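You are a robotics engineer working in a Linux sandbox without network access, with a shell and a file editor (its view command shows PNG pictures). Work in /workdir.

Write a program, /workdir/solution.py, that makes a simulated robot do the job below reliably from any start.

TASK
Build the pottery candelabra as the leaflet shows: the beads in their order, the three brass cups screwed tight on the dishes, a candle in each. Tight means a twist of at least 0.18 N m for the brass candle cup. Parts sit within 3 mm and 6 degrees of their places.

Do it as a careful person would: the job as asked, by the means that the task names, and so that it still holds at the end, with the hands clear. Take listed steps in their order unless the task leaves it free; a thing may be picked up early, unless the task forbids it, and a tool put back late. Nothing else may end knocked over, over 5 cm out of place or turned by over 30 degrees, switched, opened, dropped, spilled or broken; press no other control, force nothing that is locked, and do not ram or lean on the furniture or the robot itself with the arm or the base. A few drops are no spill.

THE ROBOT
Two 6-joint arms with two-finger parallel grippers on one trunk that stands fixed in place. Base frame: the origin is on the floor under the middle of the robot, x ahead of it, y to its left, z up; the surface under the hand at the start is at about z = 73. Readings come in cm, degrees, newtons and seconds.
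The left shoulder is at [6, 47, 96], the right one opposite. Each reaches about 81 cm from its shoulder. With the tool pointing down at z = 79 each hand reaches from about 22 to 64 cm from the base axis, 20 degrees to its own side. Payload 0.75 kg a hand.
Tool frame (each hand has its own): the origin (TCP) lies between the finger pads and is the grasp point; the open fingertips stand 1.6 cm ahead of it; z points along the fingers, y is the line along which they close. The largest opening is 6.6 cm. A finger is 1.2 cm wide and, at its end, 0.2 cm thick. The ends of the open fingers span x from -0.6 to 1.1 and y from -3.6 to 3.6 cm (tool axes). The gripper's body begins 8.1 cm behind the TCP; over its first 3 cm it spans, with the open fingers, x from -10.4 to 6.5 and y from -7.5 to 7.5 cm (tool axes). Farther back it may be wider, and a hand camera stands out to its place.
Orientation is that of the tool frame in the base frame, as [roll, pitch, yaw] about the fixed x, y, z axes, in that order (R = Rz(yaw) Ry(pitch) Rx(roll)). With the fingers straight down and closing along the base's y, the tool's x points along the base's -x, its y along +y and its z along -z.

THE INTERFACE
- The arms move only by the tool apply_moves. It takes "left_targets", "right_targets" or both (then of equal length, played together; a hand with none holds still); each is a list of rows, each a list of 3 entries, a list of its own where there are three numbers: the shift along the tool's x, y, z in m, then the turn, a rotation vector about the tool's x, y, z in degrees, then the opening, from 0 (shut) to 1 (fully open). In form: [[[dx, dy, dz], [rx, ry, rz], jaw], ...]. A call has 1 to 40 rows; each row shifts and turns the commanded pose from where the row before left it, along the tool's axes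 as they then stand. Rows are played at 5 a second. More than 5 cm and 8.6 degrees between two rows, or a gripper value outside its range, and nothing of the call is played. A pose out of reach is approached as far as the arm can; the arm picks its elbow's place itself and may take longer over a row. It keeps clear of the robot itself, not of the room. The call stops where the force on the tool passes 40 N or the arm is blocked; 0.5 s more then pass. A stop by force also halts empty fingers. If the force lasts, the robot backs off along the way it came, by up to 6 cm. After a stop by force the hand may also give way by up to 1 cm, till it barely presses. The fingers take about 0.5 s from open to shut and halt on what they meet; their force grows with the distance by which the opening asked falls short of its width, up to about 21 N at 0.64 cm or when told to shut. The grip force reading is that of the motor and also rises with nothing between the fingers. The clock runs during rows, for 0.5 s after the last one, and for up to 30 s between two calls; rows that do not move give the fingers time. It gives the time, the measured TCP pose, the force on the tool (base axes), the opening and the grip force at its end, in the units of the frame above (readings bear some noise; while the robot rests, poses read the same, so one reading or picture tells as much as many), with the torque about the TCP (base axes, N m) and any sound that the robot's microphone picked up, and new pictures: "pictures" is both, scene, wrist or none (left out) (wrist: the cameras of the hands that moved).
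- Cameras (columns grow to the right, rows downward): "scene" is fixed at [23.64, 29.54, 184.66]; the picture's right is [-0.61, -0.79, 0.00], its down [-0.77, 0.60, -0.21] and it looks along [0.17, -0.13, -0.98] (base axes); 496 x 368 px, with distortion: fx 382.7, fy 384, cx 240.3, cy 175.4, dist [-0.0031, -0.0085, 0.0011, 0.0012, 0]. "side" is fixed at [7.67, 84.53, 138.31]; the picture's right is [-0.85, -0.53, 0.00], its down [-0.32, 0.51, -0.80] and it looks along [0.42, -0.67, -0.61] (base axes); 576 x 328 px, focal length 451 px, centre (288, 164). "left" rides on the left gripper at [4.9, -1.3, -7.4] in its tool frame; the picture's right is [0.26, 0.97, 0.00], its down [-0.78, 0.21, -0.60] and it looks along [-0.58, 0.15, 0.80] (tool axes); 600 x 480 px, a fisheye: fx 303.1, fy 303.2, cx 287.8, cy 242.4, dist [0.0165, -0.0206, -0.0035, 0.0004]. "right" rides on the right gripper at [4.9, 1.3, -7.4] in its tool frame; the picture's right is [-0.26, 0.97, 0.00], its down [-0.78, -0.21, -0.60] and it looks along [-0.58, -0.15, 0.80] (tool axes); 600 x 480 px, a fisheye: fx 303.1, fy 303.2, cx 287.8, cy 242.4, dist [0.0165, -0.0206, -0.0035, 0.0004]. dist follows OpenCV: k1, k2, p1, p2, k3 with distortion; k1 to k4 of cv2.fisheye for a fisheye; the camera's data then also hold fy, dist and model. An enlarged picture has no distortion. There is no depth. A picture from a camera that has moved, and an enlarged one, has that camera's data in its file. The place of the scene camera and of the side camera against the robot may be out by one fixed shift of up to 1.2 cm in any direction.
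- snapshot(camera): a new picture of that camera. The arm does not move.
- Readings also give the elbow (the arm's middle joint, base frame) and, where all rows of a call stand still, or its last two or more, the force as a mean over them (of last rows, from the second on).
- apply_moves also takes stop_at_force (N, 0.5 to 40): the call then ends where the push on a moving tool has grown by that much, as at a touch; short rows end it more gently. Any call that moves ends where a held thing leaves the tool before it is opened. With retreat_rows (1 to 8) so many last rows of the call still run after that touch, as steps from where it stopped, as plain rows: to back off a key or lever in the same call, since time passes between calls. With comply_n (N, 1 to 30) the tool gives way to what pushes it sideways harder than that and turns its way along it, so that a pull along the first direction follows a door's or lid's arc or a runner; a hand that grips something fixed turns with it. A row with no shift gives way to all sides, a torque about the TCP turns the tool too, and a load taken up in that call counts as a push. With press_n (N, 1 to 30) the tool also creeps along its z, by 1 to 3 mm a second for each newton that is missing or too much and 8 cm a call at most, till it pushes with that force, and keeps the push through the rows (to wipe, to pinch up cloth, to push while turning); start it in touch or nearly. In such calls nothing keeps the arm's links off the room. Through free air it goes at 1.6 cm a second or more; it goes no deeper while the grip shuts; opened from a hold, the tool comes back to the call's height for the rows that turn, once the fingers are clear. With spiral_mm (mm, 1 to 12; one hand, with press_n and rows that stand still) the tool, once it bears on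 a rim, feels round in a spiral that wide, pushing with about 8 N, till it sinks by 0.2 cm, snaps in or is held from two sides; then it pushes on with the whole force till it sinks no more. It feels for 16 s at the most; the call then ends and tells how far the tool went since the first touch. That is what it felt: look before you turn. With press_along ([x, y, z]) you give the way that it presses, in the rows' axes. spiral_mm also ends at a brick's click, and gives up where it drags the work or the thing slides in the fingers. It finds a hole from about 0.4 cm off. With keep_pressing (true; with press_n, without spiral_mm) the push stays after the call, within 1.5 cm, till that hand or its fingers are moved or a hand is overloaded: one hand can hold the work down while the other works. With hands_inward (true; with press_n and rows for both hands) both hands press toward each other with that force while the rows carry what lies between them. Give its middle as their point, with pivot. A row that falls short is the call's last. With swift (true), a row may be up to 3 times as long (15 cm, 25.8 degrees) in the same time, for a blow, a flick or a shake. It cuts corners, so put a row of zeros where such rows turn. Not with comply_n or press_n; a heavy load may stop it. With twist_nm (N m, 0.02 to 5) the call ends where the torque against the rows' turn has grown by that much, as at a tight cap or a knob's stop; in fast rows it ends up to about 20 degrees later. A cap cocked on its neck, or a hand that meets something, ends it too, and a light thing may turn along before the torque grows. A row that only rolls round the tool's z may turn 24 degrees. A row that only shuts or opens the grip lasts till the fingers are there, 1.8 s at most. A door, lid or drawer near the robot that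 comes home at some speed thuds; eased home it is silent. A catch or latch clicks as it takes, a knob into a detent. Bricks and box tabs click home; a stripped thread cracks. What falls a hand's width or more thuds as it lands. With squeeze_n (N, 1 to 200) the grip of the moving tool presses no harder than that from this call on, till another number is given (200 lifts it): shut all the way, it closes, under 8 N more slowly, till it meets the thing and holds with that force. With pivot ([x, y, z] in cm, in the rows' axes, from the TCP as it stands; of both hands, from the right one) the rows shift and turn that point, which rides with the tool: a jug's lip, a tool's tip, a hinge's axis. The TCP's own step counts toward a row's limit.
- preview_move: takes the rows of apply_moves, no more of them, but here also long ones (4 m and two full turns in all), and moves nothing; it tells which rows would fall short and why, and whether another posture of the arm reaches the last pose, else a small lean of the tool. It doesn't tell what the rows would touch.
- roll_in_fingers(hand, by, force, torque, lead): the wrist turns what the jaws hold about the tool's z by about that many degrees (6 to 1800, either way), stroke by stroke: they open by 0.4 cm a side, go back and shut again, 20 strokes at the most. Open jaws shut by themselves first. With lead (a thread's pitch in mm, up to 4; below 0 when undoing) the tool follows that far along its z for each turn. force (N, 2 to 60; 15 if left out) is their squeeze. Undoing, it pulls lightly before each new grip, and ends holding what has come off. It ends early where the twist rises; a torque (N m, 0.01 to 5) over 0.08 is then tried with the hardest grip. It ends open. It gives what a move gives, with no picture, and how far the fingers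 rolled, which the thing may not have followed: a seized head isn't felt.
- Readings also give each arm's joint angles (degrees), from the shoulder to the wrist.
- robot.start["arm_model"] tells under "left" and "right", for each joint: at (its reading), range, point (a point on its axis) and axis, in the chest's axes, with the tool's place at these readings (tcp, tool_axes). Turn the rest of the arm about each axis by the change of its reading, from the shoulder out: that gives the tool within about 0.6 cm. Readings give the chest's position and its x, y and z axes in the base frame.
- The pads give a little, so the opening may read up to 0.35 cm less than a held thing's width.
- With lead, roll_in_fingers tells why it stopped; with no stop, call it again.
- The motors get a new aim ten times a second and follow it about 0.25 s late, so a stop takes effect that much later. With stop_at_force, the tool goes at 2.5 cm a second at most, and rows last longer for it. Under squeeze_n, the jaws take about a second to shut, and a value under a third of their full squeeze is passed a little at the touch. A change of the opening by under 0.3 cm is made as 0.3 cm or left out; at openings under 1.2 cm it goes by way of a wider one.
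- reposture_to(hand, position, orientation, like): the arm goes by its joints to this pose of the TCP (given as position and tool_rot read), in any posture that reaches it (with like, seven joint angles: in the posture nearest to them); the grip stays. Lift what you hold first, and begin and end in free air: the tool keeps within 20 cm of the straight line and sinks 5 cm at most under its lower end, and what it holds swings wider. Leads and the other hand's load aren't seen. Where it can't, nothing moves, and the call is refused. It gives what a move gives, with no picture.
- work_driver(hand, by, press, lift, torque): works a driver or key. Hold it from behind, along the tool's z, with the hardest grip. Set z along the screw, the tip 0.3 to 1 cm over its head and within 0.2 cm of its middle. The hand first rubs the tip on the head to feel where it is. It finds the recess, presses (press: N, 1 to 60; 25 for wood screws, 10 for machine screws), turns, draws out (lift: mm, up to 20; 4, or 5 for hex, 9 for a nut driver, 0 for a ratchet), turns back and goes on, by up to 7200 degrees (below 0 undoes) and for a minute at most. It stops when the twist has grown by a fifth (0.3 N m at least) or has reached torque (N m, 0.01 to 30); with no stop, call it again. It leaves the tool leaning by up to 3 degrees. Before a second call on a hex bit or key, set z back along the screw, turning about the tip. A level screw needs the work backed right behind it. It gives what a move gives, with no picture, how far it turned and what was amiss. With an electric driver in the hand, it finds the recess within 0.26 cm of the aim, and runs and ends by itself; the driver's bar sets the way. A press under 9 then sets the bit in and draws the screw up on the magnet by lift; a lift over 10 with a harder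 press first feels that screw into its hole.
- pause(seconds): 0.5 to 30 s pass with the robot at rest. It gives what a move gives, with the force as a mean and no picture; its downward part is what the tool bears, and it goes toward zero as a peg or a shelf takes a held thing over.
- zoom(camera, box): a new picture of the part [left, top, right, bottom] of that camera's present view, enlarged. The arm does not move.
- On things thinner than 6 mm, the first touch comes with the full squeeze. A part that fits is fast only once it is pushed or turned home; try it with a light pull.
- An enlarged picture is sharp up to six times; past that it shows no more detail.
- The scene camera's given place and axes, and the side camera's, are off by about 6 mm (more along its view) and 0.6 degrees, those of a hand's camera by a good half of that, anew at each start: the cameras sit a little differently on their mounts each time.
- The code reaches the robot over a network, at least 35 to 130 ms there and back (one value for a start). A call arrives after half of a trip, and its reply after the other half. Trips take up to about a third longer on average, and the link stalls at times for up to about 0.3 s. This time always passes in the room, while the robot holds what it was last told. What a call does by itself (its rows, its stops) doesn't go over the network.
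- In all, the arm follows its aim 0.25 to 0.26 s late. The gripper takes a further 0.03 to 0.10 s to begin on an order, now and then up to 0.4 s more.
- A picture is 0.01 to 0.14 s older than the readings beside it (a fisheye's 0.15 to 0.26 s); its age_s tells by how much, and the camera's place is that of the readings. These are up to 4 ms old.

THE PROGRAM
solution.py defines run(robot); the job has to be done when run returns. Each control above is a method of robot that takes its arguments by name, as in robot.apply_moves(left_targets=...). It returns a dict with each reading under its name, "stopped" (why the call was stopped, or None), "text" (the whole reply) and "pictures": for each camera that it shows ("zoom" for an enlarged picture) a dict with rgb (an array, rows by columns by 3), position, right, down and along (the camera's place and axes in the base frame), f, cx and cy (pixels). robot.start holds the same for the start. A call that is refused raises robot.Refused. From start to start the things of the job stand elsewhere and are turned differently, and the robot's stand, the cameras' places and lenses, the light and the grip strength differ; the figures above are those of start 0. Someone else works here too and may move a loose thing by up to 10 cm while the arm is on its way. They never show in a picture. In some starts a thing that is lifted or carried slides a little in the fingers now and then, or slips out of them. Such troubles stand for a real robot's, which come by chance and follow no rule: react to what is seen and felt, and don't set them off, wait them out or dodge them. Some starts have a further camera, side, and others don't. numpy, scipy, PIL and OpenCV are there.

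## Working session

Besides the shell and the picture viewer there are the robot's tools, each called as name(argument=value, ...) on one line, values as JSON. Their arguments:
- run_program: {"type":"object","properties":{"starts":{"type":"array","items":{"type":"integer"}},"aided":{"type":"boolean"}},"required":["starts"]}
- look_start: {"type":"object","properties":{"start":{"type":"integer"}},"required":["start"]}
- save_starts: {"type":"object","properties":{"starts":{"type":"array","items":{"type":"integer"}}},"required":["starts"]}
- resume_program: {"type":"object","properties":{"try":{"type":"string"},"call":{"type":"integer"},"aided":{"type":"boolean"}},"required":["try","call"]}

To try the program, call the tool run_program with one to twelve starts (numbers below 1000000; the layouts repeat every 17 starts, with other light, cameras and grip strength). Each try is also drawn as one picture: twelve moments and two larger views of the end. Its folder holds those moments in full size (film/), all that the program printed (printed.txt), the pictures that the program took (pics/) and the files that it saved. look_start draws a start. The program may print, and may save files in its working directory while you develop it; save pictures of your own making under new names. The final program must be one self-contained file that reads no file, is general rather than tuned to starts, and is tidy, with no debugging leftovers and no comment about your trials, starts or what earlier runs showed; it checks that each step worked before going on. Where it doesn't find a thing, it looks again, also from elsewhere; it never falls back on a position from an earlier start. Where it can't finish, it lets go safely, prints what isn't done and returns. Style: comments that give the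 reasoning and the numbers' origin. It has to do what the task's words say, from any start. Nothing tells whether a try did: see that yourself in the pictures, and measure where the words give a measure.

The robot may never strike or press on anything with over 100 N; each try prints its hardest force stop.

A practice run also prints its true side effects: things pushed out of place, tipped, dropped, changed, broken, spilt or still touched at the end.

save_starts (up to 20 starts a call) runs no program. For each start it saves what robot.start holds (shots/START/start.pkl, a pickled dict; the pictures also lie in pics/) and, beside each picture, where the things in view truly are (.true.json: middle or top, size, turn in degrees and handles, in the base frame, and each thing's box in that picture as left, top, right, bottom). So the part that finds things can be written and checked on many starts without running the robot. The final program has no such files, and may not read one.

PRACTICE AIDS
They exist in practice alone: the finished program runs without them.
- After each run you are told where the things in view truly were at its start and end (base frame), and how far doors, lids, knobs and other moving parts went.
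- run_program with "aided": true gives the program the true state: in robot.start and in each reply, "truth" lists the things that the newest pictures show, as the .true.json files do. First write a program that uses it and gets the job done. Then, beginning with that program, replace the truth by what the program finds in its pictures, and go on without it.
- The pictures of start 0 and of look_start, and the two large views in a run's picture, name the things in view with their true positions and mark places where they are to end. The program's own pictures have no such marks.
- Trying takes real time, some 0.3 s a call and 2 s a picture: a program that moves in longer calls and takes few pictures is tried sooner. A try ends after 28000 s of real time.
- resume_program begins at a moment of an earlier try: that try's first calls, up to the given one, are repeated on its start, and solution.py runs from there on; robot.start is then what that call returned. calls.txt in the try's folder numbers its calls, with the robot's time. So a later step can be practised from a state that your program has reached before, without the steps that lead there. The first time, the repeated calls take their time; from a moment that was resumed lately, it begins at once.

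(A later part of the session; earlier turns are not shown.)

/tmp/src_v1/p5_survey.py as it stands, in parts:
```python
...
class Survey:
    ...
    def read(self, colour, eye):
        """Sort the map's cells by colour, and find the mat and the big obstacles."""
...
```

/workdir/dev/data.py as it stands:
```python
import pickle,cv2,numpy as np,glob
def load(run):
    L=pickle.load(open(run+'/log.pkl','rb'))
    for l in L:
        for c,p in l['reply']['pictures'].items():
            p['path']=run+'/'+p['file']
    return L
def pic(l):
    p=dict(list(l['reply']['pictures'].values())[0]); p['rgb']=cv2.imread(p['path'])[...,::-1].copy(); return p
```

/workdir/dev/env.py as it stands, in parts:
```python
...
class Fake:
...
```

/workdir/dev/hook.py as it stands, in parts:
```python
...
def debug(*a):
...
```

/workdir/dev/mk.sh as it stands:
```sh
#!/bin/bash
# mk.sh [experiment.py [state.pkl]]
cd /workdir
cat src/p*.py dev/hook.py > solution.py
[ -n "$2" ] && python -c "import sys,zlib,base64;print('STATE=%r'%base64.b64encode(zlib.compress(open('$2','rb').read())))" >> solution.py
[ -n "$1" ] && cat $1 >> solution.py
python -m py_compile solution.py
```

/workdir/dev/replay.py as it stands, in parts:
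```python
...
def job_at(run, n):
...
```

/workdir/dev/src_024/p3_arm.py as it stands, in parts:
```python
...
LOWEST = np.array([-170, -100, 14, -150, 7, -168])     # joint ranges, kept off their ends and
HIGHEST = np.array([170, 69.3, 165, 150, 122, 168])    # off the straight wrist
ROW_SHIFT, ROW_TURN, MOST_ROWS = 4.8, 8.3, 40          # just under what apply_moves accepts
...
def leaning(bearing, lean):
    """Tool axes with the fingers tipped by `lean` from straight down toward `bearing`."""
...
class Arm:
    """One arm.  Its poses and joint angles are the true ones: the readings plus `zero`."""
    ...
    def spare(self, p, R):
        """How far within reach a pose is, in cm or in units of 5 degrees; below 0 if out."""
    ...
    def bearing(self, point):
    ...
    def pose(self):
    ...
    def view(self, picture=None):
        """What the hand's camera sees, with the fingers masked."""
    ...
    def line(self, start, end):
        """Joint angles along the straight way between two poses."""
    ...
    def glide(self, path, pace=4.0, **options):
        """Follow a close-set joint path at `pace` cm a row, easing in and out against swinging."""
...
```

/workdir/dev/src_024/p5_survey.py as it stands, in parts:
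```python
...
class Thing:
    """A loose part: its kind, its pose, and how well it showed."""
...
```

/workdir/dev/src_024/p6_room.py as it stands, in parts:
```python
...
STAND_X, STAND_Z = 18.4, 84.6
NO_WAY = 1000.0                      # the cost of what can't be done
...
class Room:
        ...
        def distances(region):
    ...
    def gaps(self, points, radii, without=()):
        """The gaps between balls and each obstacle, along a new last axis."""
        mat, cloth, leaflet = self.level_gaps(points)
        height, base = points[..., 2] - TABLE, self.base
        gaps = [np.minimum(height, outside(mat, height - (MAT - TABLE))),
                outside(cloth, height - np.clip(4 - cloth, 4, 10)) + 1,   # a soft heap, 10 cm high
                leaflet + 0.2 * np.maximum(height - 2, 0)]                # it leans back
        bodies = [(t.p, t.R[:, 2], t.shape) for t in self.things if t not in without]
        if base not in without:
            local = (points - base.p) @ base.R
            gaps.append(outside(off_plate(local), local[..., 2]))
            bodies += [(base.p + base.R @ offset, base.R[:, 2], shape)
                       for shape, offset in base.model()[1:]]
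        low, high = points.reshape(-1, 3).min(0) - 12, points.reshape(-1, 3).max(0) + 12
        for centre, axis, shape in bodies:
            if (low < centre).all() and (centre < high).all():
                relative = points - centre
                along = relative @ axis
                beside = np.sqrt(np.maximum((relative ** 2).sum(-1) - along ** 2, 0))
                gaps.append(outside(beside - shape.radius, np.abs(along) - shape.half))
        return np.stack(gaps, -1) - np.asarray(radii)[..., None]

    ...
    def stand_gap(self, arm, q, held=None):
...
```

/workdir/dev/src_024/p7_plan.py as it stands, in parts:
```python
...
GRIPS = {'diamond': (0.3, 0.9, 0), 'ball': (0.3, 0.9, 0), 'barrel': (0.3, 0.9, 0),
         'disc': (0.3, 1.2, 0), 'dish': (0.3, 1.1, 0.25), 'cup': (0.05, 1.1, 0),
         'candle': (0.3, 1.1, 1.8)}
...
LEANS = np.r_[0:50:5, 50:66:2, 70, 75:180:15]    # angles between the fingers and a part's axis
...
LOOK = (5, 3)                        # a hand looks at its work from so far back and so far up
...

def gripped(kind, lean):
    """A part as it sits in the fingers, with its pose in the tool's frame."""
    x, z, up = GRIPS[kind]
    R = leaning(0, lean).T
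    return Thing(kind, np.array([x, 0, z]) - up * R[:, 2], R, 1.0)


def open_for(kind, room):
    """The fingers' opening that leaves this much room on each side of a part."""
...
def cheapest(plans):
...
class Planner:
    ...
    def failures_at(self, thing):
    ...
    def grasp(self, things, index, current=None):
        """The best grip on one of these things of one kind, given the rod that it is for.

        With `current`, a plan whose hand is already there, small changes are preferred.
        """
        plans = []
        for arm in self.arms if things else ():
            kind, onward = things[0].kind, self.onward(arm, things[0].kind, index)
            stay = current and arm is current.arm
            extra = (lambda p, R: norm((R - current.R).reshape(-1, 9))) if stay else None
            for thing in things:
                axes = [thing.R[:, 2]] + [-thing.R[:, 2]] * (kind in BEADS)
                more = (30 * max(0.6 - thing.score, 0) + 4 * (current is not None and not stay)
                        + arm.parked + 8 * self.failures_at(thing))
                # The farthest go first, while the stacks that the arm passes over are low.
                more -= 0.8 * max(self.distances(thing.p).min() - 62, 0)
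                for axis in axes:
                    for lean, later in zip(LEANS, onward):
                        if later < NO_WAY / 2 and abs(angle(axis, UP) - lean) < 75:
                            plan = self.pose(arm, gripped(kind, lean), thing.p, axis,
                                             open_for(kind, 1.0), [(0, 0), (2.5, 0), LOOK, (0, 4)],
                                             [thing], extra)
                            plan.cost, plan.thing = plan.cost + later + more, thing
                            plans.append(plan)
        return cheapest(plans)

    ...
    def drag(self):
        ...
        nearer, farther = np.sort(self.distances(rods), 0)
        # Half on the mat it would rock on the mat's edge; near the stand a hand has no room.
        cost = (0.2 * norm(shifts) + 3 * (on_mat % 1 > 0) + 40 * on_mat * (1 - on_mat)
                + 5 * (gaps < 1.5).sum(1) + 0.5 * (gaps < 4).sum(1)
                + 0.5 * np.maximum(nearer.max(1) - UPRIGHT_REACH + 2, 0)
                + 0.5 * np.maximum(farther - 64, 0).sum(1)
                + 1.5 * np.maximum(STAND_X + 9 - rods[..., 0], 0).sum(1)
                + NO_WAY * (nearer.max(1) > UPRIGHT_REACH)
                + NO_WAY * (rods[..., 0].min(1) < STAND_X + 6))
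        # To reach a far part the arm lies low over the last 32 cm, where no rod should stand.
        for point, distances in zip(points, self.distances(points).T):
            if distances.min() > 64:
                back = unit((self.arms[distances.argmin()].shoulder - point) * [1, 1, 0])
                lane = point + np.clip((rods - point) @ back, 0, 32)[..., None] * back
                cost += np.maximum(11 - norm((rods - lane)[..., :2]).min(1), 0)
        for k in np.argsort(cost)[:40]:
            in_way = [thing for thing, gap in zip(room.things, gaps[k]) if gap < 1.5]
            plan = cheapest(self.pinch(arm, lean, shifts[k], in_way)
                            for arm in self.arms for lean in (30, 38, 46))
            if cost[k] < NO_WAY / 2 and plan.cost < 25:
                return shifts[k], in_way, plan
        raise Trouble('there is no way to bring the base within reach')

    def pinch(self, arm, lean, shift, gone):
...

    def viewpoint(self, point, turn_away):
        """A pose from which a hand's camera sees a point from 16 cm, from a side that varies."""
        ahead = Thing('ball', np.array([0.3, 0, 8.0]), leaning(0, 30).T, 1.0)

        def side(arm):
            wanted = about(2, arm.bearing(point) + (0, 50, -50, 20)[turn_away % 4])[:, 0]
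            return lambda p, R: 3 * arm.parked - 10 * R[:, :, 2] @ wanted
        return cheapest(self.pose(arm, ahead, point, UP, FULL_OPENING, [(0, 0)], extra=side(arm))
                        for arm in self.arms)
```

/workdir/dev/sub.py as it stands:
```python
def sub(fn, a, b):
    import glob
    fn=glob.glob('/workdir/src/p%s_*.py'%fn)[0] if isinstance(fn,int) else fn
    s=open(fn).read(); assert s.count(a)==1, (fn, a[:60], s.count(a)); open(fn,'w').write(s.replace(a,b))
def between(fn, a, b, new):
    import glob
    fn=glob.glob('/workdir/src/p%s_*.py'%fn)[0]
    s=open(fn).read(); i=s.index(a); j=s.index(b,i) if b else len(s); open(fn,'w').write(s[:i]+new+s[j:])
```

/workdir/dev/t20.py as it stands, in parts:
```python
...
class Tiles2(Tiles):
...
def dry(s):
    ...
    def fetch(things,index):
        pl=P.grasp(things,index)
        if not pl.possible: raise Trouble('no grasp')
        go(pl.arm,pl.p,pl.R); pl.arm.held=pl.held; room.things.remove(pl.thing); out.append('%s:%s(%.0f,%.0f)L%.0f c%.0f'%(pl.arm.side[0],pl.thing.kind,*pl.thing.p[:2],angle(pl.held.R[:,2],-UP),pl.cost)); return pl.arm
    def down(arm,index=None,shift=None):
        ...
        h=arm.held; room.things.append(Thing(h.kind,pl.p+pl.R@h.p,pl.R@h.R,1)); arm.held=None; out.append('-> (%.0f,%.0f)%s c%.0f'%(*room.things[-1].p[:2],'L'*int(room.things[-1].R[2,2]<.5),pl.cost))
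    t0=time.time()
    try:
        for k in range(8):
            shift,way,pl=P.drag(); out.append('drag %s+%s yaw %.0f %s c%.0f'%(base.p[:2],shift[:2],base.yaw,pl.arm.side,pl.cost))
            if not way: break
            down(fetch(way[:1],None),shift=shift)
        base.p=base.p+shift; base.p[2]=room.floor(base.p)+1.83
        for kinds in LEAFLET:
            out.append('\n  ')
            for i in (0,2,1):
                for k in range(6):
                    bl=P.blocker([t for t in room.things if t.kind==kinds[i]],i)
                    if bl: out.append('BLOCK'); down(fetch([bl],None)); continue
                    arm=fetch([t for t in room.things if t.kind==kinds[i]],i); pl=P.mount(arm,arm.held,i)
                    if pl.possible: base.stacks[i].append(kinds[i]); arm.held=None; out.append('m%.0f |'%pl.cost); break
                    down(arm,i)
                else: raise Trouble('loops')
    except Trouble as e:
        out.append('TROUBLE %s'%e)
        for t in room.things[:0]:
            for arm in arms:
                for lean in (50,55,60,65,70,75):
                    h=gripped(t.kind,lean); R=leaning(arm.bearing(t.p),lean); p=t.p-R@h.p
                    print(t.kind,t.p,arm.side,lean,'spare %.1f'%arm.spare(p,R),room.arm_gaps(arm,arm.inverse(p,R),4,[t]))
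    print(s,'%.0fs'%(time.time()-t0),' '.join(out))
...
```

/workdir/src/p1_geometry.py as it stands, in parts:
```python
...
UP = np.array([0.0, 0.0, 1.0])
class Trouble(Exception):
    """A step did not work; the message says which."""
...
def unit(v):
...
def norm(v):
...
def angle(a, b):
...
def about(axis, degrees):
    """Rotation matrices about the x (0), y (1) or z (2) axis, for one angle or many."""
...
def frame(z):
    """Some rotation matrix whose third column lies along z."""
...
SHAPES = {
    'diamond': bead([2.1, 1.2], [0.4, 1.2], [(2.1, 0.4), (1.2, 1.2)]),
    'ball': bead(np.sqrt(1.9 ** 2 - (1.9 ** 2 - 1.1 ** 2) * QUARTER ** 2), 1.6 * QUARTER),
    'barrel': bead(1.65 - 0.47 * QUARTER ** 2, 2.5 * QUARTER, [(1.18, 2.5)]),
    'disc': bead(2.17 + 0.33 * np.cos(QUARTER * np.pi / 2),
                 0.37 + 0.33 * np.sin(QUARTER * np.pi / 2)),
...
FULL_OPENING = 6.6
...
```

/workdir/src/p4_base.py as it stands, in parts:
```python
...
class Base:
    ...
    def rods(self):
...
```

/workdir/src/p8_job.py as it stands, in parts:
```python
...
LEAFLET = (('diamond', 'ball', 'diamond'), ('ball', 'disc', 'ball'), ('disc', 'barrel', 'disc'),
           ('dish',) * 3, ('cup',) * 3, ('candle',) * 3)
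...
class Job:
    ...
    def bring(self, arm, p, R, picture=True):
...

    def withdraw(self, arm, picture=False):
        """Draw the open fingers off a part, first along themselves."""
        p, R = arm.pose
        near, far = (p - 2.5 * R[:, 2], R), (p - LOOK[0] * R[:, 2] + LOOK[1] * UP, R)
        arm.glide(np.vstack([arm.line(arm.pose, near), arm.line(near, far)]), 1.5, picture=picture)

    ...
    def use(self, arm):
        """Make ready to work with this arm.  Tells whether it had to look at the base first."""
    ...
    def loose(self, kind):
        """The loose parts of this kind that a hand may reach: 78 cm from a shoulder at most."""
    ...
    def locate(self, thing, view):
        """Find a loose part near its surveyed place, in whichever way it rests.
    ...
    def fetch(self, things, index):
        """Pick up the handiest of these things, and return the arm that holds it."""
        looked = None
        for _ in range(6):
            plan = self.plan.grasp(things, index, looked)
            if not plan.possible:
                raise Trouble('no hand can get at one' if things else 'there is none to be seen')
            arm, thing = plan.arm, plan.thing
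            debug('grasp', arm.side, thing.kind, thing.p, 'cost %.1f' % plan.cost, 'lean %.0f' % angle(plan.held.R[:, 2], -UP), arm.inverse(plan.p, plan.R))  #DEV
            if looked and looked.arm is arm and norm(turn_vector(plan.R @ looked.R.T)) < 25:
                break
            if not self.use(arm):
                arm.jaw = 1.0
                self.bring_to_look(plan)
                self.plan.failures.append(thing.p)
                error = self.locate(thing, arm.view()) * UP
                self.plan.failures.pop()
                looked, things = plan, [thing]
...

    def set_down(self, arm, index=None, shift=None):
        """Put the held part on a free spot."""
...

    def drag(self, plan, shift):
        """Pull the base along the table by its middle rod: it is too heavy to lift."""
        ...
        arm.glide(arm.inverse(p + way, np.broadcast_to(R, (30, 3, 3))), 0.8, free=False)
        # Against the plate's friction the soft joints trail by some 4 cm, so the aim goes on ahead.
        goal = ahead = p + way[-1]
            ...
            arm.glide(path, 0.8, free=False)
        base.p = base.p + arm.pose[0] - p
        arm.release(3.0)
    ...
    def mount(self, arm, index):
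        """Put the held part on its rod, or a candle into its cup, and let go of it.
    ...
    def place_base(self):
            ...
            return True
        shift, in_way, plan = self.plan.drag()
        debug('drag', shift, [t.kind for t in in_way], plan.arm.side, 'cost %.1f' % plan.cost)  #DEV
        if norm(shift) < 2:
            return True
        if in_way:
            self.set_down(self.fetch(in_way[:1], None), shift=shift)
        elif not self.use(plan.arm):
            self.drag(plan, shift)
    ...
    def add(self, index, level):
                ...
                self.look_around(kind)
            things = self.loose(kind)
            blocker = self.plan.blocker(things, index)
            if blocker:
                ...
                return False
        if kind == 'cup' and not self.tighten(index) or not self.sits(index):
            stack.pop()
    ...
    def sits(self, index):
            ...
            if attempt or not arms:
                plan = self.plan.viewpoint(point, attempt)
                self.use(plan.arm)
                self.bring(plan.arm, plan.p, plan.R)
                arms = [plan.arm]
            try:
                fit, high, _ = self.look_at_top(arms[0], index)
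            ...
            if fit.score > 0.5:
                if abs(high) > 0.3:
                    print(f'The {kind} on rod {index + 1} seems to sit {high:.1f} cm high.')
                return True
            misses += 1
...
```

```bash
cd /workdir && python - <<'E'
exec(open('/workdir/dev/sub.py').read())
between(8, "        # Against the plate's friction", "        base.p = base.p + arm.pose[0] - p", """        # Against the plate's friction the soft joints trail by up to 4 cm, so the aim goes on
        # ahead.  The plate then comes in jerks of some 2 cm, so half of that is near enough.
        goal = ahead = p + way[-1]
        for _ in range(7):
            left = (goal - arm.pose[0]) * [1, 1, 0]
            debug('  drag left', left, 'lead', ahead - goal, arm.reply[arm.side + '_wrist_force'])  #DEV
            path, ahead = arm.line((ahead, R), (ahead + unit(left), R)), ahead + unit(left)
            if (left @ unit(shift) < 1.1 or arm.spare(ahead, R) < 0
                    or self.room.stand_gap(arm, path).min() < 0):
                break
            arm.glide(path, 0.8, free=False)
""")
between(8, "        shift, in_way, plan = self.plan.drag()", "        if in_way:", """        shift, in_way, plan = self.plan.drag()
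        debug('drag', shift, [t.kind for t in in_way], plan.arm and plan.arm.side, 'cost %.1f' % plan.cost)  #DEV
        if near and (norm(shift) < 2 or not plan.possible):
            return True
        if not plan.possible:
            raise Trouble('no hand can pull it to a better place')
""")
sub(7, "        raise Trouble('there is no way to bring the base within reach')\n", "        return shifts[0], [], cheapest([])\n")
sub(7, "                + NO_WAY * (rods[..., 0].min(1) < STAND_X + 6))", "                + NO_WAY * (rods[..., 0].min(1) < min(STAND_X + 6, base.rods()[:, 0].min())))")
# candles
sub(6, """        bodies = [(t.p, t.R[:, 2], t.shape) for t in self.things if t not in without]
""", """        # A loose candle falls over at a touch, so it gets a centimetre more, which is also how
        # far the fingers come in as they close.
        bodies = [(t.p, t.R[:, 2], t.shape, 1.0 * (t.kind == 'candle'))
                  for t in self.things if t not in without]
""")
sub(6, "base.R[:, 2], shape)\n", "base.R[:, 2], shape, 0.0)\n")
sub(6, "        for centre, axis, shape in bodies:", "        for centre, axis, shape, margin in bodies:")
sub(6, "np.abs(along) - shape.half))", "np.abs(along) - shape.half) - margin)")
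sub(7, "    def set_down(self, arm, index=None, shift=None):", '''    def cut_off(self, stacks):
        """The far parts that a hand can get at now, but hardly once these stacks stand."""
        room, base = self.room, self.room.base
        everything, built, found = room.things, base.stacks, []
        for thing in everything:
            if (self.distances(thing.p).min() > 60 and thing.score > 0.55
                    and not self.failures_at(thing)):
                room.things, costs = [thing], []
                for base.stacks in (stacks, built):
                    costs.append(self.grasp([thing], None).tightness)
                    if costs[0] < 12:
                        break
                if costs[0] > costs[-1] + 6 and costs[-1] < NO_WAY / 2:
                    found.append(thing)
        room.things, base.stacks = everything, built
        return found

    def set_down(self, arm, index=None, shift=None):''')
between(8, "            things = self.loose(kind)\n", "        if kind == 'cup' and not self.tighten", """            far = self.plan.cut_off([list(column) for column in zip(*LEAFLET[:level + 1])])
            things = [thing for thing in far if thing.kind == kind] or far[:1] or self.loose(kind)
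            wanted = all(thing.kind == kind for thing in things)
            blocker = self.plan.blocker(things, index if wanted else None)
            debug('far', [t.kind for t in far], 'blocker', blocker and blocker.kind)  #DEV
            if blocker or not wanted:
                self.set_down(self.fetch([blocker] if blocker else things, None))
                return False
            arm = self.fetch(things, index)
            if not self.mount(arm, index):
                self.set_down(arm, index)
                return False
""")
sub(8, "                if abs(high) > 0.3:\n                    print(f'The {kind} on rod {index + 1} seems to sit {high:.1f} cm high.')\n", "                if high > 0.45:      # 0.3 cm is allowed, and the fit scatters by 0.15\n                    print(f'The {kind} on rod {index + 1} seems to sit {high:.1f} cm high.')\n")
E
python - <<'E'
s=open('/workdir/dev/t20.py').read()
s=s.replace("""                    bl=P.blocker([t for t in room.things if t.kind==kinds[i]],i)
                    if bl: out.append('BLOCK'); down(fetch([bl],None)); continue
                    arm=fetch([t for t in room.things if t.kind==kinds[i]],i); pl=P.mount(arm,arm.held,i)""",
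"""                    far=P.cut_off([list(c) for c in zip(*LEAFLET[:level+1])]); kind=kinds[i]
                    things=[t for t in far if t.kind==kind] or far[:1] or [t for t in room.things if t.kind==kind]
                    wanted=all(t.kind==kind for t in things); bl=P.blocker(things,i if wanted else None)
                    if far: out.append('FAR%d'%len(far))
                    if bl: out.append('BLOCK')
                    if bl or not wanted: down(fetch([bl] if bl else things,None)); continue
                    arm=fetch(things,i); pl=P.mount(arm,arm.held,i)""").replace("for kinds in LEAFLET:","for level,kinds in enumerate(LEAFLET):")
s=s.replace("except Trouble as e:\n        out.append('TROUBLE %s'%e)","except Trouble as e:\n        out.append('TROUBLE %s %s'%(e,[(t.kind,t.p) for t in room.things]))")
s=s.replace("L%.0f c%.0f'%(pl.arm.side[0],pl.thing.kind,*pl.thing.p[:2],angle(pl.held.R[:,2],-UP),pl.cost)","L%.0f t%.0f'%(pl.arm.side[0],pl.thing.kind[:4],*pl.thing.p[:2],angle(pl.held.R[:,2],-UP),pl.tightness)")
open('/workdir/dev/t20.py','w').write(s)
E
(OMP_NUM_THREADS=1 timeout 570 python dev/t20.py 218 212 216 7 > /tmp/a0 2>&1 & OMP_NUM_THREADS=1 timeout 570 python dev/t20.py 14 207 217 220 > /tmp/a1 2>&1; wait); cat /tmp/a0 /tmp/a1 | cut -c1-330
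```

```text
[0 0s] base in map 0.88 0
218 15s drag [41.1 14.6]+[-6. -4.] yaw 0 right c1 
   l:diam(30,2)L20 t1 m3 | BLOCK r:cand(54,-11)L10 t0 -> (30,-24) c3 r:diam(59,-13)L45 t1 m2 | l:ball(65,12)L40 t0 m1 | 
   l:ball(31,-12)L25 t0 m1 | l:ball(33,39)L25 t1 m0 | l:disc(59,3)L40 t1 m1 | 
   l:disc(65,49)L20 t1 m1 | r:disc(40,-22)L40 t1 m0 | l:barr(45,42)L20 t0 m0 | 
   l:dish(55,47)L20 t1 m1 | r:dish(61,-24)L40 t1 m1 | r:dish(50,-31)L25 t1 m0 | 
   l:cup(59,39)L0 t0 m6 | l:cup(49,-8)L45 t1 -> (48,24) c3 l:cup(48,24)L0 t0 m6 | r:cup(58,-37)L40 t1 -> (27,0) c10 l:cup(27,0)L0 t0 m6 | 
   l:cand(66,3)L54 t2 m1 | l:cand(68,37)L30 t0 m0 | r:cand(30,-24)L30 t1 m0 |
[0 0s] base in map 0.65 168
212 16s drag [42.9  6.9]+[-8.  6.] yaw 168 right c0 
   l:diam(43,21)L20 t0 m2 | r:diam(38,-26)L52 t1 m4 | l:ball(71,26)L40 t0 m1 | 
   l:ball(37,37)L10 t0 m1 | r:ball(41,-36)L30 t1 m1 | l:disc(62,14)L25 t1 m0 | 
   l:disc(55,36)L25 t0 m0 | r:disc(53,-14)L30 t0 m0 | l:barr(46,44)L20 t0 m0 | 
   l:dish(67,44)L30 t1 m0 | r:dish(56,-33)L25 t0 m1 | r:dish(57,-23)L30 t1 m0 | 
   l:cup(65,31)L15 t0 -> (54,33) c1 l:cup(54,33)L0 t0 m6 | r:cup(65,-17)L40 t0 -> (30,3) c6 l:cup(30,3)L0 t0 m6 | r:cup(61,-44)L40 t1 -> (30,3) c7 l:cup(30,3)L0 t0 m6 | 
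   l:cand(62,-1)L50 t0 m1 | l:cand(76,38)L45 t0 m1 | r:cand(64,-7)L45 t0 m0 |
[0 0s] base in map 0.85 138
216 15s drag [41.   4.2]+[-9. -3.] yaw 138 right c0 
   r:diam(49,-15)L25 t0 m1 | l:diam(55,23)L25 t0 m2 | l:ball(39,40)L30 t1 m1 | 
   r:ball(35,-29)L15 t0 m1 | BLOCK l:cand(63,17)L25 t0 -> (51,24) c1 l:ball(68,18)L40 t0 m1 | r:disc(61,-3)L40 t2 m1 | 
   r:disc(50,-33)L20 t0 m0 | l:disc(60,31)L20 t1 m1 | l:barr(42,30)L15 t0 m1 | 
   l:dish(59,42)L25 t0 m1 | r:dish(36,-15)L20 t1 m1 | r:dish(59,-36)L25 t1 m0 | 
   r:cup(54,-14)L0 t3 m6 | l:cup(74,28)L50 t2 -> (54,36) c2 l:cup(54,36)L0 t0 m6 | r:cup(66,-39)L70 t1 -> (51,-30) c9 r:cup(51,-30)L0 t0 m6 | 
   r:cand(67,-4)L54 t1 m1 | l:cand(75,33)L40 t0 m1 | l:cand(51,24)L25 t0 m0 |
7 16s drag [ 48. -10.]+[-17.   8.] yaw 90 right c1 r:diam(38,-8)L0 t2 -> (33,-27) c2 drag [ 48. -10.]+[-17.   8.] yaw 90 right c1 
   r:diam(48,-57)L20 t1 m2 | r:diam(33,-27)L20 t1 m2 | r:ball(34,-42)L35 t1 m1 | 
   l:ball(32,18)L25 t1 m0 | BLOCK r:cand(58,-17)L10 t0 -> (48,-21) c1 r:ball(65,-12)L35 t0 m1 | r:disc(57,1)L40 t1 m1 | 
   r:disc(40,-58)L15 t1 m1 | l:disc(52,17)L20 t1 m0 | l:barr(43,20)L20 t0 m0 | 
   l:dish(60,19)L25 t1 m1 | r:dish(61,-44)L25 t1 m1 | r:dish(45,-33)L20 t1 m0 | 
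   r:cup(58,-36)L0 t0 m6 | l:cup(72,17)L45 t1 -> (54,39) c2 l:cup(54,39)L0 t0 m6 | r:cup(52,-41)L0 t0 m6 | 
   l:cand(69,7)L54 t2 m1 | l:cand(50,26)L25 t0 m0 | r:cand(48,-21)L25 t0 m0 |
14 18s drag [41.1 14.6]+[-6. -4.] yaw 0 right c1 
   l:diam(29,1)L15 t0 m3 | BLOCK r:cand(54,-12)L10 t0 -> (30,-3) c2 r:diam(60,-13)L45 t1 m2 | l:ball(65,12)L35 t0 m1 | 
   l:ball(32,39)L5 t0 m2 | l:ball(30,-13)L20 t1 m1 | l:disc(59,3)L40 t1 m1 | 
   l:disc(64,49)L20 t1 m1 | r:disc(40,-23)L40 t2 m0 | l:barr(44,42)L15 t0 m1 | 
   l:dish(54,47)L20 t0 m1 | r:dish(62,-24)L40 t1 m1 | r:dish(50,-31)L25 t1 m0 | 
   l:cup(49,-9)L45 t0 -> (48,24) c3 l:cup(48,24)L0 t0 m6 | l:cup(58,39)L54 t1 -> (54,39) c1 l:cup(54,39)L0 t0 m6 | r:cup(58,-38)L40 t1 -> (42,-3) c16 l:cup(42,-3)L15 t0 -> (42,24) c1 l:cup(42,24)L0 t0 m6 | 
   l:cand(67,2)L54 t2 m1 | l:cand(67,37)L35 t0 m0 | l:cand(30,-3)L25 t0 m0 |
[0 0s] base in map 0.87 174
207 17s drag [44.1  2.2]+[-9. 10.] yaw 174 right c0 
   r:diam(28,-18)L45 t1 m1 | l:diam(35,20)L25 t3 m3 | l:ball(43,47)L35 t1 m1 | 
   r:ball(29,-44)L40 t2 m0 | BLOCK l:cand(60,15)L20 t0 -> (48,24) c1 l:ball(66,11)L45 t0 m2 | l:disc(68,29)L30 t1 m1 | 
   r:disc(60,-15)L40 t1 m0 | r:disc(44,-44)L25 t1 m0 | l:barr(45,33)L20 t0 m0 | 
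   l:dish(70,37)L30 t0 m0 | r:dish(60,-46)L25 t1 m1 | r:dish(51,-26)L30 t1 m0 | 
   l:cup(59,27)L0 t0 m6 | r:cup(57,-36)L40 t1 -> (27,0) c7 l:cup(27,0)L0 t0 m6 | r:cup(43,-24)L40 t1 -> (27,0) c6 l:cup(27,0)L0 t0 m6 | 
   l:cand(65,23)L30 t0 m0 | r:cand(58,-9)L30 t0 m0 | l:cand(48,24)L25 t0 m0 |
[0 0s] base in map 0.75 141
217 14s drag [46.3  3.6]+[-11.  -6.] yaw 141 right c0 
   r:diam(49,-20)L25 t0 m1 | l:diam(45,25)L20 t0 m2 | l:ball(68,19)L35 t0 m1 | 
   l:ball(29,28)L30 t1 m1 | r:ball(31,-24)L15 t0 m1 | r:disc(48,-37)L20 t1 m0 | 
   l:disc(58,26)L30 t1 m0 | BLOCK r:cand(59,-13)L20 t0 -> (33,-18) c1 r:disc(66,-13)L35 t1 m0 | l:barr(42,33)L20 t0 m0 | 
   l:dish(52,38)L30 t1 m0 | r:dish(52,-28)L25 t1 m1 | r:dish(52,-45)L25 t1 m0 | 
   r:cup(41,-26)L0 t0 m6 | r:cup(57,-34)L0 t0 m6 | l:cup(63,45)L50 t1 -> (30,-12) c19 r:cup(30,-12)L0 t1 m6 | 
   l:cand(67,9)L45 t0 m0 | l:cand(71,34)L30 t0 m0 | l:cand(33,-18)L45 t0 m0 |
[0 0s] base in map 0.84 96
220 14s drag [43.5  0.7]+[-13.  -2.] yaw 96 left c1 
   l:diam(40,19)L25 t1 m2 | r:diam(28,-31)L25 t1 m1 | l:ball(63,10)L35 t1 m1 | 
   l:ball(49,36)L20 t0 m1 | r:ball(35,-22)L15 t0 m1 | r:disc(58,0)L40 t2 m1 | 
   r:disc(27,-40)L25 t2 m0 | l:disc(55,25)L25 t1 m0 | l:barr(43,38)L15 t0 m1 | 
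   l:dish(57,41)L25 t1 m1 | r:dish(60,-32)L25 t0 m1 | r:dish(44,-38)L15 t1 m1 | 
   r:cup(43,-25)L0 t0 m6 | l:cup(65,37)L10 t0 -> (48,45) c1 l:cup(48,45)L0 t0 m6 | r:cup(44,-31)L0 t0 m6 | 
   r:cand(53,-21)L30 t0 m0 | l:cand(55,7)L30 t0 m0 | l:cand(55,36)L25 t0 m0 |
```

```bash
cd /workdir && grep -E "grasp .* candle|survey|offset|TROUBLE|=====|locate candle" runs/024_start218/debug.txt | awk -F'[][ ]' '$2>=535 && $2<=690' | cut -c1-250; cat > dev/t37.py <<'E'
exec(open('dev/env.py').read()); exec(open('dev/replay.py').read())
run='runs/024_start218'; print(sorted(glob.glob(run+'/state*'))[-4:])
for n in (600,700):
    job=job_at(run,n); P=job.plan; P.failures=[]; P.variety=0
    print(job.base.p,job.base.yaw,job.base.stacks,job.room.shift,[(t.kind,t.p,t.score) for t in job.room.things])
    full=[list(c) for c in zip(*LEAFLET)]
    t=Thing('candle',np.array([66.4,2.5,77.3]),np.eye(3),.8); job.room.things=[t]
    for st in (job.base.stacks,full,[c[:5] for c in full]):
        job.base.stacks=st
        for y in (0,2.5,5):
            t.p[1]=y; pl=P.grasp([t],None); print([len(s) for s in st],y,pl.cost,pl.tightness,pl.arm and pl.arm.side,pl.held and angle(pl.held.R[:,2],-UP))
E
python dev/t37.py
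```

```text
[536 972s] survey [33.5  11.1  74.98] ['cup 59 -42 0.83', 'candle 56 -15 0.81', 'candle 68 -1 0.79', 'candle 69 33 0.75']
[537 980s] offset [ 2.75 -4.13  0.  ] base [34.8  11.15 75.67] [-0.31 -2.45  1.24]
[607 1119s] ===== put a candle on rod 1
[607 1119s] grasp left candle [68.17 33.58 77.21] cost -1.3 lean 30 [12.19 49.14 68.   -0.   32.87  0.  ]
[609 1127s] locate candle 0.87 len 25 [67.72 37.41 77.62] [-0.45  3.83  0.42] axis [0. 0. 1.] [0.87 0.87 0.55 0.54 0.51 0.47]
[609 1127s] grasp left candle [67.72 37.41 77.62] cost -0.3 lean 30 [ 8.72 46.61 72.05  0.59 31.56 -0.46]
[628 1155s] ===== put a candle on rod 3
[628 1155s] grasp right candle [ 54.75 -14.37  77.23] cost 1.8 lean 45 [  19.37   56.99   59.05   49.3    68.16 -105.54]
[631 1164s] locate candle 0.72 len 24 [54.73 -9.98 77.9 ] [-0.02  4.39  0.67] axis [-0.01 -0.03  1.  ] [0.72 0.64 0.48 0.48 0.48 0.37]
[631 1164s] grasp right candle [54.73 -9.98 77.9 ] cost 1.0 lean 45 [  23.58   55.72   61.06   53.23   59.88 -100.87]
[653 1193s] ===== put a candle on rod 2
[653 1193s] TROUBLE no hand can get at one
[664 1199s] survey [33.1  11.1  74.98] ['candle 67 -0 0.80']
[664 1199s] TROUBLE no hand can get at one
[673 1199s] survey [33.1  11.1  74.98] ['candle 67 -0 0.80']
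[673 1199s] TROUBLE no hand can get at one
[682 1199s] survey [33.1  11.1  74.98] ['candle 67 -0 0.80']
[682 1199s] TROUBLE no hand can get at one
['runs/024_start218/state_0441.pkl', 'runs/024_start218/state_0607.pkl', 'runs/024_start218/state_0628.pkl', 'runs/024_start218/state_0653.pkl']
[34.81 11.13 75.69] 1.0091481908379738 [['diamond', 'ball', 'disc', 'dish', 'cup'], ['ball', 'disc', 'barrel', 'dish'], ['diamond', 'ball', 'disc', 'dish', 'cup']] [ 1.88 -3.19  0.  ] [('candle', array([ 54.75, -14.37,  77.23]), np.float64(0.8099694327211204)), ('candle', array([67.01, -0.48, 77.22]), np.float64(0.7928174979975874)), ('candle', array([68.17, 33.58, 77.21]), np.float64(0.7455269163789162))]
[5, 4, 5] 0 1003.3806456747541 1000.0 left 0.0
[5, 4, 5] 2.5 6.5544932780961815 1.966236662203932 left 54.0
[5, 4, 5] 5 6.494887018941723 0.7422263300779612 left 52.0
[6, 6, 6] 0 1003.3806456747541 1000.0 left 0.0
[6, 6, 6] 2.5 6.5544932780961815 1.966236662203932 left 54.0
[6, 6, 6] 5 6.494887018941723 0.7422263300779612 left 52.0
[5, 5, 5] 0 1003.3806456747541 1000.0 left 0.0
[5, 5, 5] 2.5 6.5544932780961815 1.966236662203932 left 54.0
[5, 5, 5] 5 6.494887018941723 0.7422263300779612 left 52.0
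[34.94 10.98 75.69] 1.0902720176150635 [['diamond', 'ball', 'disc', 'dish', 'cup', 'candle'], ['ball', 'disc', 'barrel', 'dish', 'cup'], ['diamond', 'ball', 'disc', 'dish', 'cup', 'candle']] [ 1.88 -3.19  0.  ] [('candle', array([67.01, -0.48, 77.22]), np.float64(0.7928174979975874))]
[6, 5, 6] 0 1003.3806456747541 1000.0 right 0.0
[6, 5, 6] 2.5 7.532849776583117 1.9445931606908666 left 54.0
[6, 5, 6] 5 7.495912363444539 0.7432516745807772 left 52.0
[6, 6, 6] 0 1003.3806456747541 1000.0 right 0.0
[6, 6, 6] 2.5 7.532849776583117 1.9445931606908666 left 54.0
[6, 6, 6] 5 7.495912363444539 0.7432516745807772 left 52.0
[5, 5, 5] 0 1003.3806456747541 1000.0 right 0.0
[5, 5, 5] 2.5 7.532849776583117 1.9445931606908666 left 54.0
[5, 5, 5] 5 7.495912363444539 0.7432516745807772 left 52.0
```

```bash
cd /workdir && python - <<'E'
exec(open('/workdir/dev/sub.py').read())
between(7, "    def cut_off(self, stacks):", "    def set_down(self, arm", '''    def cut_off(self, stacks):
        """The far parts that a hand can get at now, but hardly once these stacks stand."""
        room, base = self.room, self.room.base
        everything, built = room.things, base.stacks

        def tightness(thing, farther, standing):
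            away = thing.p - self.arms[self.distances(thing.p).argmin()].shoulder
            moved = Thing(thing.kind, thing.p + farther * unit(away * [1, 1, 0]), thing.R, 1.0)
            room.things, base.stacks = [moved], standing
            return min(self.grasp([moved], None).tightness, 30)
        # The survey may be out by 2 cm, so each is also tried that much farther away.
        found = [thing for thing in everything
                 if self.distances(thing.p).min() > 60 and thing.score > 0.55
                 and not self.failures_at(thing)
                 and any(12 < tightness(thing, farther, stacks) > tightness(thing, farther, built) + 6
                         for farther in (0, 2))]
        room.things, base.stacks = everything, built
        return found

''')
between(7, "    def viewpoint(self, point, turn_away):", None, '''    def viewpoint(self, point, turn_away):
        """A pose from which a hand's camera sees a point from 16 cm, from a side that varies."""
        plans = []
        for arm, lean in product(self.arms, (30, 50)):
            ahead = Thing('ball', np.array([0.3, 0, 8.0]), leaning(0, lean).T, 1.0)
            wanted = about(2, arm.bearing(point) + (0, 50, -50, 20)[turn_away % 4])[:, 0]
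            plans.append(self.pose(arm, ahead, point, UP, FULL_OPENING, [(0, 0)], (),
                                   lambda p, R: -5 * unit(R[:, :, 2] * [1, 1, 0]) @ wanted))
            plans[-1].cost += 3 * arm.parked + 0.3 * lean
        return cheapest(plans)
''')
between(8, "        looked = None\n        for _ in range(6):", "            arm, thing = plan.arm, plan.thing", '''        looked = None
        for _ in range(7):
            plan = self.plan.grasp(things, index, looked)
            if not plan.possible:
                # One at the very end of the reach may be a little nearer than the survey has it.
                unseen = [thing for thing in things if thing.score < 1]
                if not unseen:
                    raise Trouble('no hand can get at one' if things else 'there is none to be seen')
                self.locate(unseen[0], self.look_from(self.plan.viewpoint(unseen[0].p, 0)).view())
                continue
''')
sub(8, "    def withdraw(self, arm, picture=False):", '''    def look_from(self, plan):
        """Bring a hand to a viewpoint, and return its arm."""
        if not plan.possible:
            raise Trouble('no hand can get a view of it')
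        self.use(plan.arm)
        self.bring(plan.arm, plan.p, plan.R)
        return plan.arm

    def withdraw(self, arm, picture=False):''')
sub(8, """                plan = self.plan.viewpoint(point, attempt)
                self.use(plan.arm)
                self.bring(plan.arm, plan.p, plan.R)
                arms = [plan.arm]
""", """                arms = [self.look_from(self.plan.viewpoint(point, attempt))]
""")
sub(8, "        if not plan.possible:\n            raise Trouble('no hand can get a view of it')", "        if not plan.possible:\n            raise Trouble('no hand can get a view of it')")
E
(OMP_NUM_THREADS=1 timeout 570 python dev/t20.py 218 212 216 7 206 213 214 215 219 > /tmp/a0 2>&1 & OMP_NUM_THREADS=1 timeout 570 python dev/t20.py 14 207 217 220 1 17 22 26 29 30 32 > /tmp/a1 2>&1; wait); cat /tmp/a0 /tmp/a1 | grep -E -o "^[0-9]+ [0-9]+s|(FAR[0-9]|BLOCK|TROUBLE)[^|]*" | cut -c1-150
```

```text
218 20s
BLOCK r:cand(54,-11)L10 t0 -> (30,-24) c3 r:diam(59,-13)L45 t1 m2 
212 21s
216 18s
BLOCK l:cand(63,17)L25 t0 -> (51,24) c1 l:ball(68,18)L40 t0 m1 
7 20s
BLOCK r:cand(58,-17)L10 t0 -> (48,-21) c1 r:ball(65,-12)L35 t0 m1 
206 15s
BLOCK l:cand(61,28)L10 t0 -> (45,33) c1 l:dish(73,28)L45 t2 m1 
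213 19s
214 16s
215 19s
219 16s
14 22s
BLOCK r:cand(54,-12)L10 t0 -> (30,-3) c2 r:diam(60,-13)L45 t1 m2 
207 20s
BLOCK l:cand(60,15)L20 t0 -> (48,24) c1 l:ball(66,11)L45 t0 m2 
217 17s
BLOCK r:cand(59,-13)L20 t0 -> (33,-18) c1 r:disc(66,-13)L35 t1 m0 
220 17s
1 18s
17 22s
BLOCK l:cand(59,22)L10 t0 -> (51,27) c1 l:ball(69,20)L40 t0 m1 
22 17s
26 17s
29 20s
BLOCK l:cand(63,18)L25 t0 -> (48,21) c1 l:ball(68,19)L40 t0 m1 
30 17s
BLOCK r:cand(60,-13)L20 t0 -> (33,-18) c1 r:disc(67,-13)L40 t1 m1 
32 16s
```

```bash
cd /workdir && cat > dev/t37.py <<'E'
exec(open('dev/env.py').read()); exec(open('dev/replay.py').read())
full=[list(c) for c in zip(*LEAFLET)]
for s in (218,212,216,207):
    job=job_at('runs/024_start%d'%s,100); P=job.plan; P.failures=[]; P.variety=0; print(s,job.base.p,job.base.yaw)
    for kind in ('candle','cup','dish'):
      for st in ([[],[],[]],[c[:{'candle':6,'cup':5,'dish':4}[kind]] for c in full]):
        job.base.stacks=st; row=[]
        for y in (-20,-12,-6,0,6,12,20):
            last=0
            for x in np.arange(56,82,1.):
                t=Thing(kind,np.array([x,y,73.9+SHAPES[kind].half]),np.eye(3),.8); job.room.things=[t]
                if P.distances(t.p).min()<68: continue
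                if P.grasp([t],None).tightness>30: break
                last=P.distances(t.p).min()
            row.append(last)
        print('  ',kind,len(st[0]),np.round(row,1))
E
timeout 570 python dev/t37.py
```

```text
218 [34.85 11.09 75.79] 1.60145789725871
   candle 0 [75.  74.7 75.2 75.4 75.2 74.7 72.2]
   candle 6 [75.  74.7 75.2 75.4 75.2 74.7 72.2]
   cup 0 [73.2 72.9 73.5 73.1 73.5 73.8 71.3]
   cup 5 [73.2 72.9 73.5 73.1 73.5 73.8 71.3]
   dish 0 [73.2 72.9 72.7 73.1 73.5 72.9 71.3]
   dish 4 [73.2 72.9 72.7 73.1 73.5 72.9 71.3]Traceback (most recent call last):
  File "/workdir/dev/t37.py", line 4, in <module>
    job=job_at('runs/024_start%d'%s,100); P=job.plan; P.failures=[]; P.variety=0; print(s,job.base.p,job.base.yaw)
  File "<string>", line 5, in job_at
ValueError: min() iterable argument is empty
```

```bash
cd /workdir && cat > dev/t38.py <<'E'
exec(open('dev/env.py').read()); exec(open('dev/replay.py').read())
st=pickle.load(open('shots/0/start.pkl','rb')); print(st['arm_model']['left']['range'])
arm=Arm(Fake(st),'left')
for kind in ('candle','cup','ball'):
  for L,q2 in ((59.3,69.3),(59.3,67.3),(59.3,71.3),(60,69.3),(60,67.3),(60.3,69.3)):
    LONGEST=L; HIGHEST[1]=q2; row=[]
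    for lean in (40,45,50,52,54,56,58,60,62,65,70,75):
        h=gripped(kind,lean); R=leaning(0,lean); d=np.arange(60,85,.1); P=arm.shoulder*[1,1,0]+np.c_[d,0*d,0*d+73.9+h.shape.half]
        ok=arm.spare(P-R@h.p,np.broadcast_to(R,(len(d),3,3)))>0; row.append(d[ok].max() if ok.any() else 0)
    print(kind,L,q2,np.round(row,1))
for r in sorted(glob.glob('runs/024*')):
    if glob.glob(r+'/state*'): print(r,[a.zero for a in job_at(r,10**4).arms])
E
timeout 570 python dev/t38.py
```

```text
[[-175.0, 175.0], [-104.0, 70.0], [0.0, 0.0], [2.0, 178.0], [-175.0, 175.0], [-105.0, 126.0], [-175.0, 175.0]]
candle 59.3 69.3 [72.6 73.9 75.  75.3 75.5 75.8 76.  76.1  0.   0.   0.   0. ]
candle 59.3 67.3 [72.5 73.6 74.5 74.7 75.  75.2 75.4  0.   0.   0.   0.   0. ]
candle 59.3 71.3 [72.6 73.9 75.1 75.6 76.  76.3 76.5 76.7  0.   0.   0.   0. ]
candle 60 69.3 [72.9 74.  75.  75.3 75.5 75.8 76.  76.1  0.   0.   0.   0. ]
candle 60 67.3 [72.5 73.6 74.5 74.7 75.  75.2 75.4  0.   0.   0.   0.   0. ]
candle 60.3 69.3 [72.9 74.  75.  75.3 75.5 75.8 76.  76.1  0.   0.   0.   0. ]
cup 59.3 69.3 [72.1 73.  73.7 73.9 74.1  0.   0.   0.   0.   0.   0.   0. ]
cup 59.3 67.3 [71.6 72.4 73.  73.2 73.4  0.   0.   0.   0.   0.   0.   0. ]
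cup 59.3 71.3 [72.6 73.6 74.3 74.6 74.7 74.9  0.   0.   0.   0.   0.   0. ]
cup 60 69.3 [72.1 73.  73.7 73.9 74.1  0.   0.   0.   0.   0.   0.   0. ]
cup 60 67.3 [71.6 72.4 73.  73.2 73.4  0.   0.   0.   0.   0.   0.   0. ]
cup 60.3 69.3 [72.1 73.  73.7 73.9 74.1  0.   0.   0.   0.   0.   0.   0. ]
ball 59.3 69.3 [71.8 72.8 73.5 73.7 73.9  0.   0.   0.   0.   0.   0.   0. ]
ball 59.3 67.3 [71.3 72.2 72.8 73.  73.2  0.   0.   0.   0.   0.   0.   0. ]
ball 59.3 71.3 [72.3 73.3 74.1 74.3 74.5 74.7  0.   0.   0.   0.   0.   0. ]
ball 60 69.3 [71.8 72.8 73.5 73.7 73.9  0.   0.   0.   0.   0.   0.   0. ]
ball 60 67.3 [71.3 72.2 72.8 73.  73.2  0.   0.   0.   0.   0.   0.   0. ]
ball 60.3 69.3 [71.8 72.8 73.5 73.7 73.9  0.   0.   0.   0.   0.   0.   0. ]
runs/024_start206 [array([ 0.4 ,  0.06,  0.42, -2.21, -0.67,  1.8 ]), array([ 0.65,  0.47, -0.83, -1.05, -0.6 ,  2.39])]
runs/024_start207 [array([-0.63,  0.35,  0.41, -1.11,  2.79, -0.13]), array([ 1.66,  0.13,  0.17, -1.56, -2.17, -0.31])]
runs/024_start213 [array([-0.75, -0.27,  0.33,  3.68, -3.54,  2.64]), array([-1.11, -0.21,  0.05,  0.64,  0.  ,  1.3 ])]
runs/024_start214 [array([ 0.18, -0.43,  0.22,  0.44, -1.15,  4.03]), array([ 0.92,  0.03, -0.39, -3.31,  0.2 , -2.29])]
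runs/024_start215 [array([-0.12, -0.22, -0.09,  1.5 , -2.4 , -0.51]), array([-1.02, -0.28,  0.35,  0.54, -0.43, -0.25])]
runs/024_start216 [array([-1.2 ,  0.2 ,  0.12,  0.4 ,  1.07, -0.87]), array([-0.96, -0.7 ,  1.16,  4.55, -2.81, -1.6 ])]
runs/024_start217 [array([-0.41, -0.19,  0.18,  1.94, -0.9 , -1.43]), array([ 0.3 ,  0.33,  0.26, -1.72, -0.53,  0.54])]
runs/024_start218 [array([-0.12, -0.41,  0.35, -1.74, -0.67,  4.09]), array([-1.57, -1.29,  0.35,  5.69, -1.21, -0.89])]
runs/024_start219 [array([ 0.36,  0.23,  0.13, -1.03, -0.27, -2.85]), array([-0.1 ,  0.03,  0.01,  0.63, -0.03,  2.5 ])]
runs/024_start220 [array([ 0.45,  0.36, -0.23, -0.99, -0.6 ,  1.67]), array([-1.51, -0.76,  0.28,  3.95,  0.12,  0.54])]
```

```bash
cd /workdir && python - <<'E'
exec(open('/workdir/dev/sub.py').read())
sub(3, "69.3, 165", "69.8, 165")
sub(7, '''def gripped(kind, lean):
    """A part as it sits in the fingers, with its pose in the tool's frame."""
    x, z, up = GRIPS[kind]
''', '''def gripped(kind, lean, stretched=False):
    """A part as it sits in the fingers, with its pose in the tool's frame.

    A stretched grip, nearer the fingers' ends and a candle's top, reaches 0.5 cm farther.
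    """
    x, z, up = GRIPS[kind] + stretched * np.array([0, 0.25, 0.45 * (kind == 'candle')])
''')
between(7, "                more -= 0.8 * max(self.distances", "        return cheapest(plans)\n\n    def blocker", '''                distance = self.distances(thing.p).min()
                more -= 0.8 * max(distance - 62, 0)
                for axis, (lean, later), stretched in product(axes, zip(LEANS, onward),
                                                              range(1 + (distance > 71))):
                    if later < NO_WAY / 2 and abs(angle(axis, UP) - lean) < 75:
                        plan = self.pose(arm, gripped(kind, lean, stretched), thing.p, axis,
                                         open_for(kind, 1.0), [(0, 0), (2.5, 0), LOOK, (0, 4)],
                                         [thing], extra)
                        plan.cost, plan.thing = plan.cost + later + more + 3 * stretched, thing
                        plans.append(plan)
''')
E
cat > dev/t37.py <<'E'
exec(open('dev/env.py').read()); exec(open('dev/replay.py').read())
full=[list(c) for c in zip(*LEAFLET)]
job=job_at('runs/024_start218',600); P=job.plan; P.failures=[]; P.variety=0
for y in (2.5,1.5,1,.5,0,-.5):
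    t=Thing('candle',np.array([66.4,y,77.3]),np.eye(3),.8); job.room.things=[t]; pl=P.grasp([t],1); print(y,P.distances(t.p),pl.cost,pl.tightness,pl.held.p,angle(pl.held.R[:,2],-UP))
job.base.stacks=[[],[],[]]
for by in (11,14,17,20):
    job.base.p=np.array([38,by,74.83]); t.p[1]=4; print(by,[x.p for x in P.cut_off(full)], job.base.stacks, len(job.room.things))
E
timeout 570 python dev/t37.py; bash dev/mk.sh
```

```text
2.5 [75.01 78.08] -7.712040728179673 1.7385994389385047 [1.76 0.   2.16] 54.0
1.5 [75.61 77.45] -7.5389688710215745 2.369559808144892 [1.79 0.   2.11] 56.0
1 [75.91 77.14] -6.225971351106219 3.8440945926993884 [1.92 0.   1.89] 64.0
0.5 [76.22 76.83] -4.639246445942408 2.7540339463011745 [2.17 0.   2.61] 56.0
0 [76.52 76.52] 988.3846589384962 1000.0 [1.2  0.   2.66] 29.999999999999993
-0.5 [76.83 76.22] 988.6295157750377 1000.0 [1.2  0.   2.66] 29.999999999999993
11 [] [[], [], []] 1
14 [] [[], [], []] 1
17 [] [[], [], []] 1
20 [] [[], [], []] 1
```

```bash
cd /workdir && python - <<'E'
exec(open('/workdir/dev/sub.py').read())
between(7, "    def cut_off(self, stacks):", "    def set_down(self, arm", "")
between(8, "            far = self.plan.cut_off(", "            arm = self.fetch(things, index)\n", """            things = self.loose(kind)
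            blocker = self.plan.blocker(things, index)
            if blocker:
                debug('blocker', blocker.kind)  #DEV
                self.set_down(self.fetch([blocker], None))
                return False
""")
s=open('/workdir/dev/t20.py').read()
s=s.replace("far=P.cut_off([list(c) for c in zip(*LEAFLET[:level+1])])","far=[]"); open('/workdir/dev/t20.py','w').write(s)
E
bash dev/mk.sh && python dev/t20.py 216 | cut -c1-200
```

```text
216 13s drag [41.   4.2]+[-9. -3.] yaw 138 right c0 
   r:diam(49,-15)L25 t0 m1 | l:diam(55,23)L25 t0 m2 | l:ball(39,40)L30 t1 m1 | 
   r:ball(35,-29)L15 t0 m1 | BLOCK l:cand(63,17)L25 t0 -> (51,24) c1 l:ball(68,18)L40 t0 m1 | r:disc(61,-3)L40 t2 m1 | 
   r:disc(50,-33)L20 t0 m0 | l:disc(60,31)L20 t1 m1 | l:barr(42,30)L15 t0 m1 | 
   l:dish(59,42)L25 t0 m1 | r:dish(36,-15)L20 t1 m1 | r:dish(59,-36)L25 t1 m0 | 
   r:cup(54,-14)L0 t3 m6 | l:cup(74,28)L50 t2 -> (54,36) c2 l:cup(54,36)L0 t0 m6 | r:cup(66,-39)L64 t1 -> (51,-30) c4 r:cup(51,-30)L0 t0 m6 | 
   r:cand(67,-4)L54 t1 m1 | l:cand(75,33)L40 t0 m1 | l:cand(51,24)L25 t0 m0 |
```

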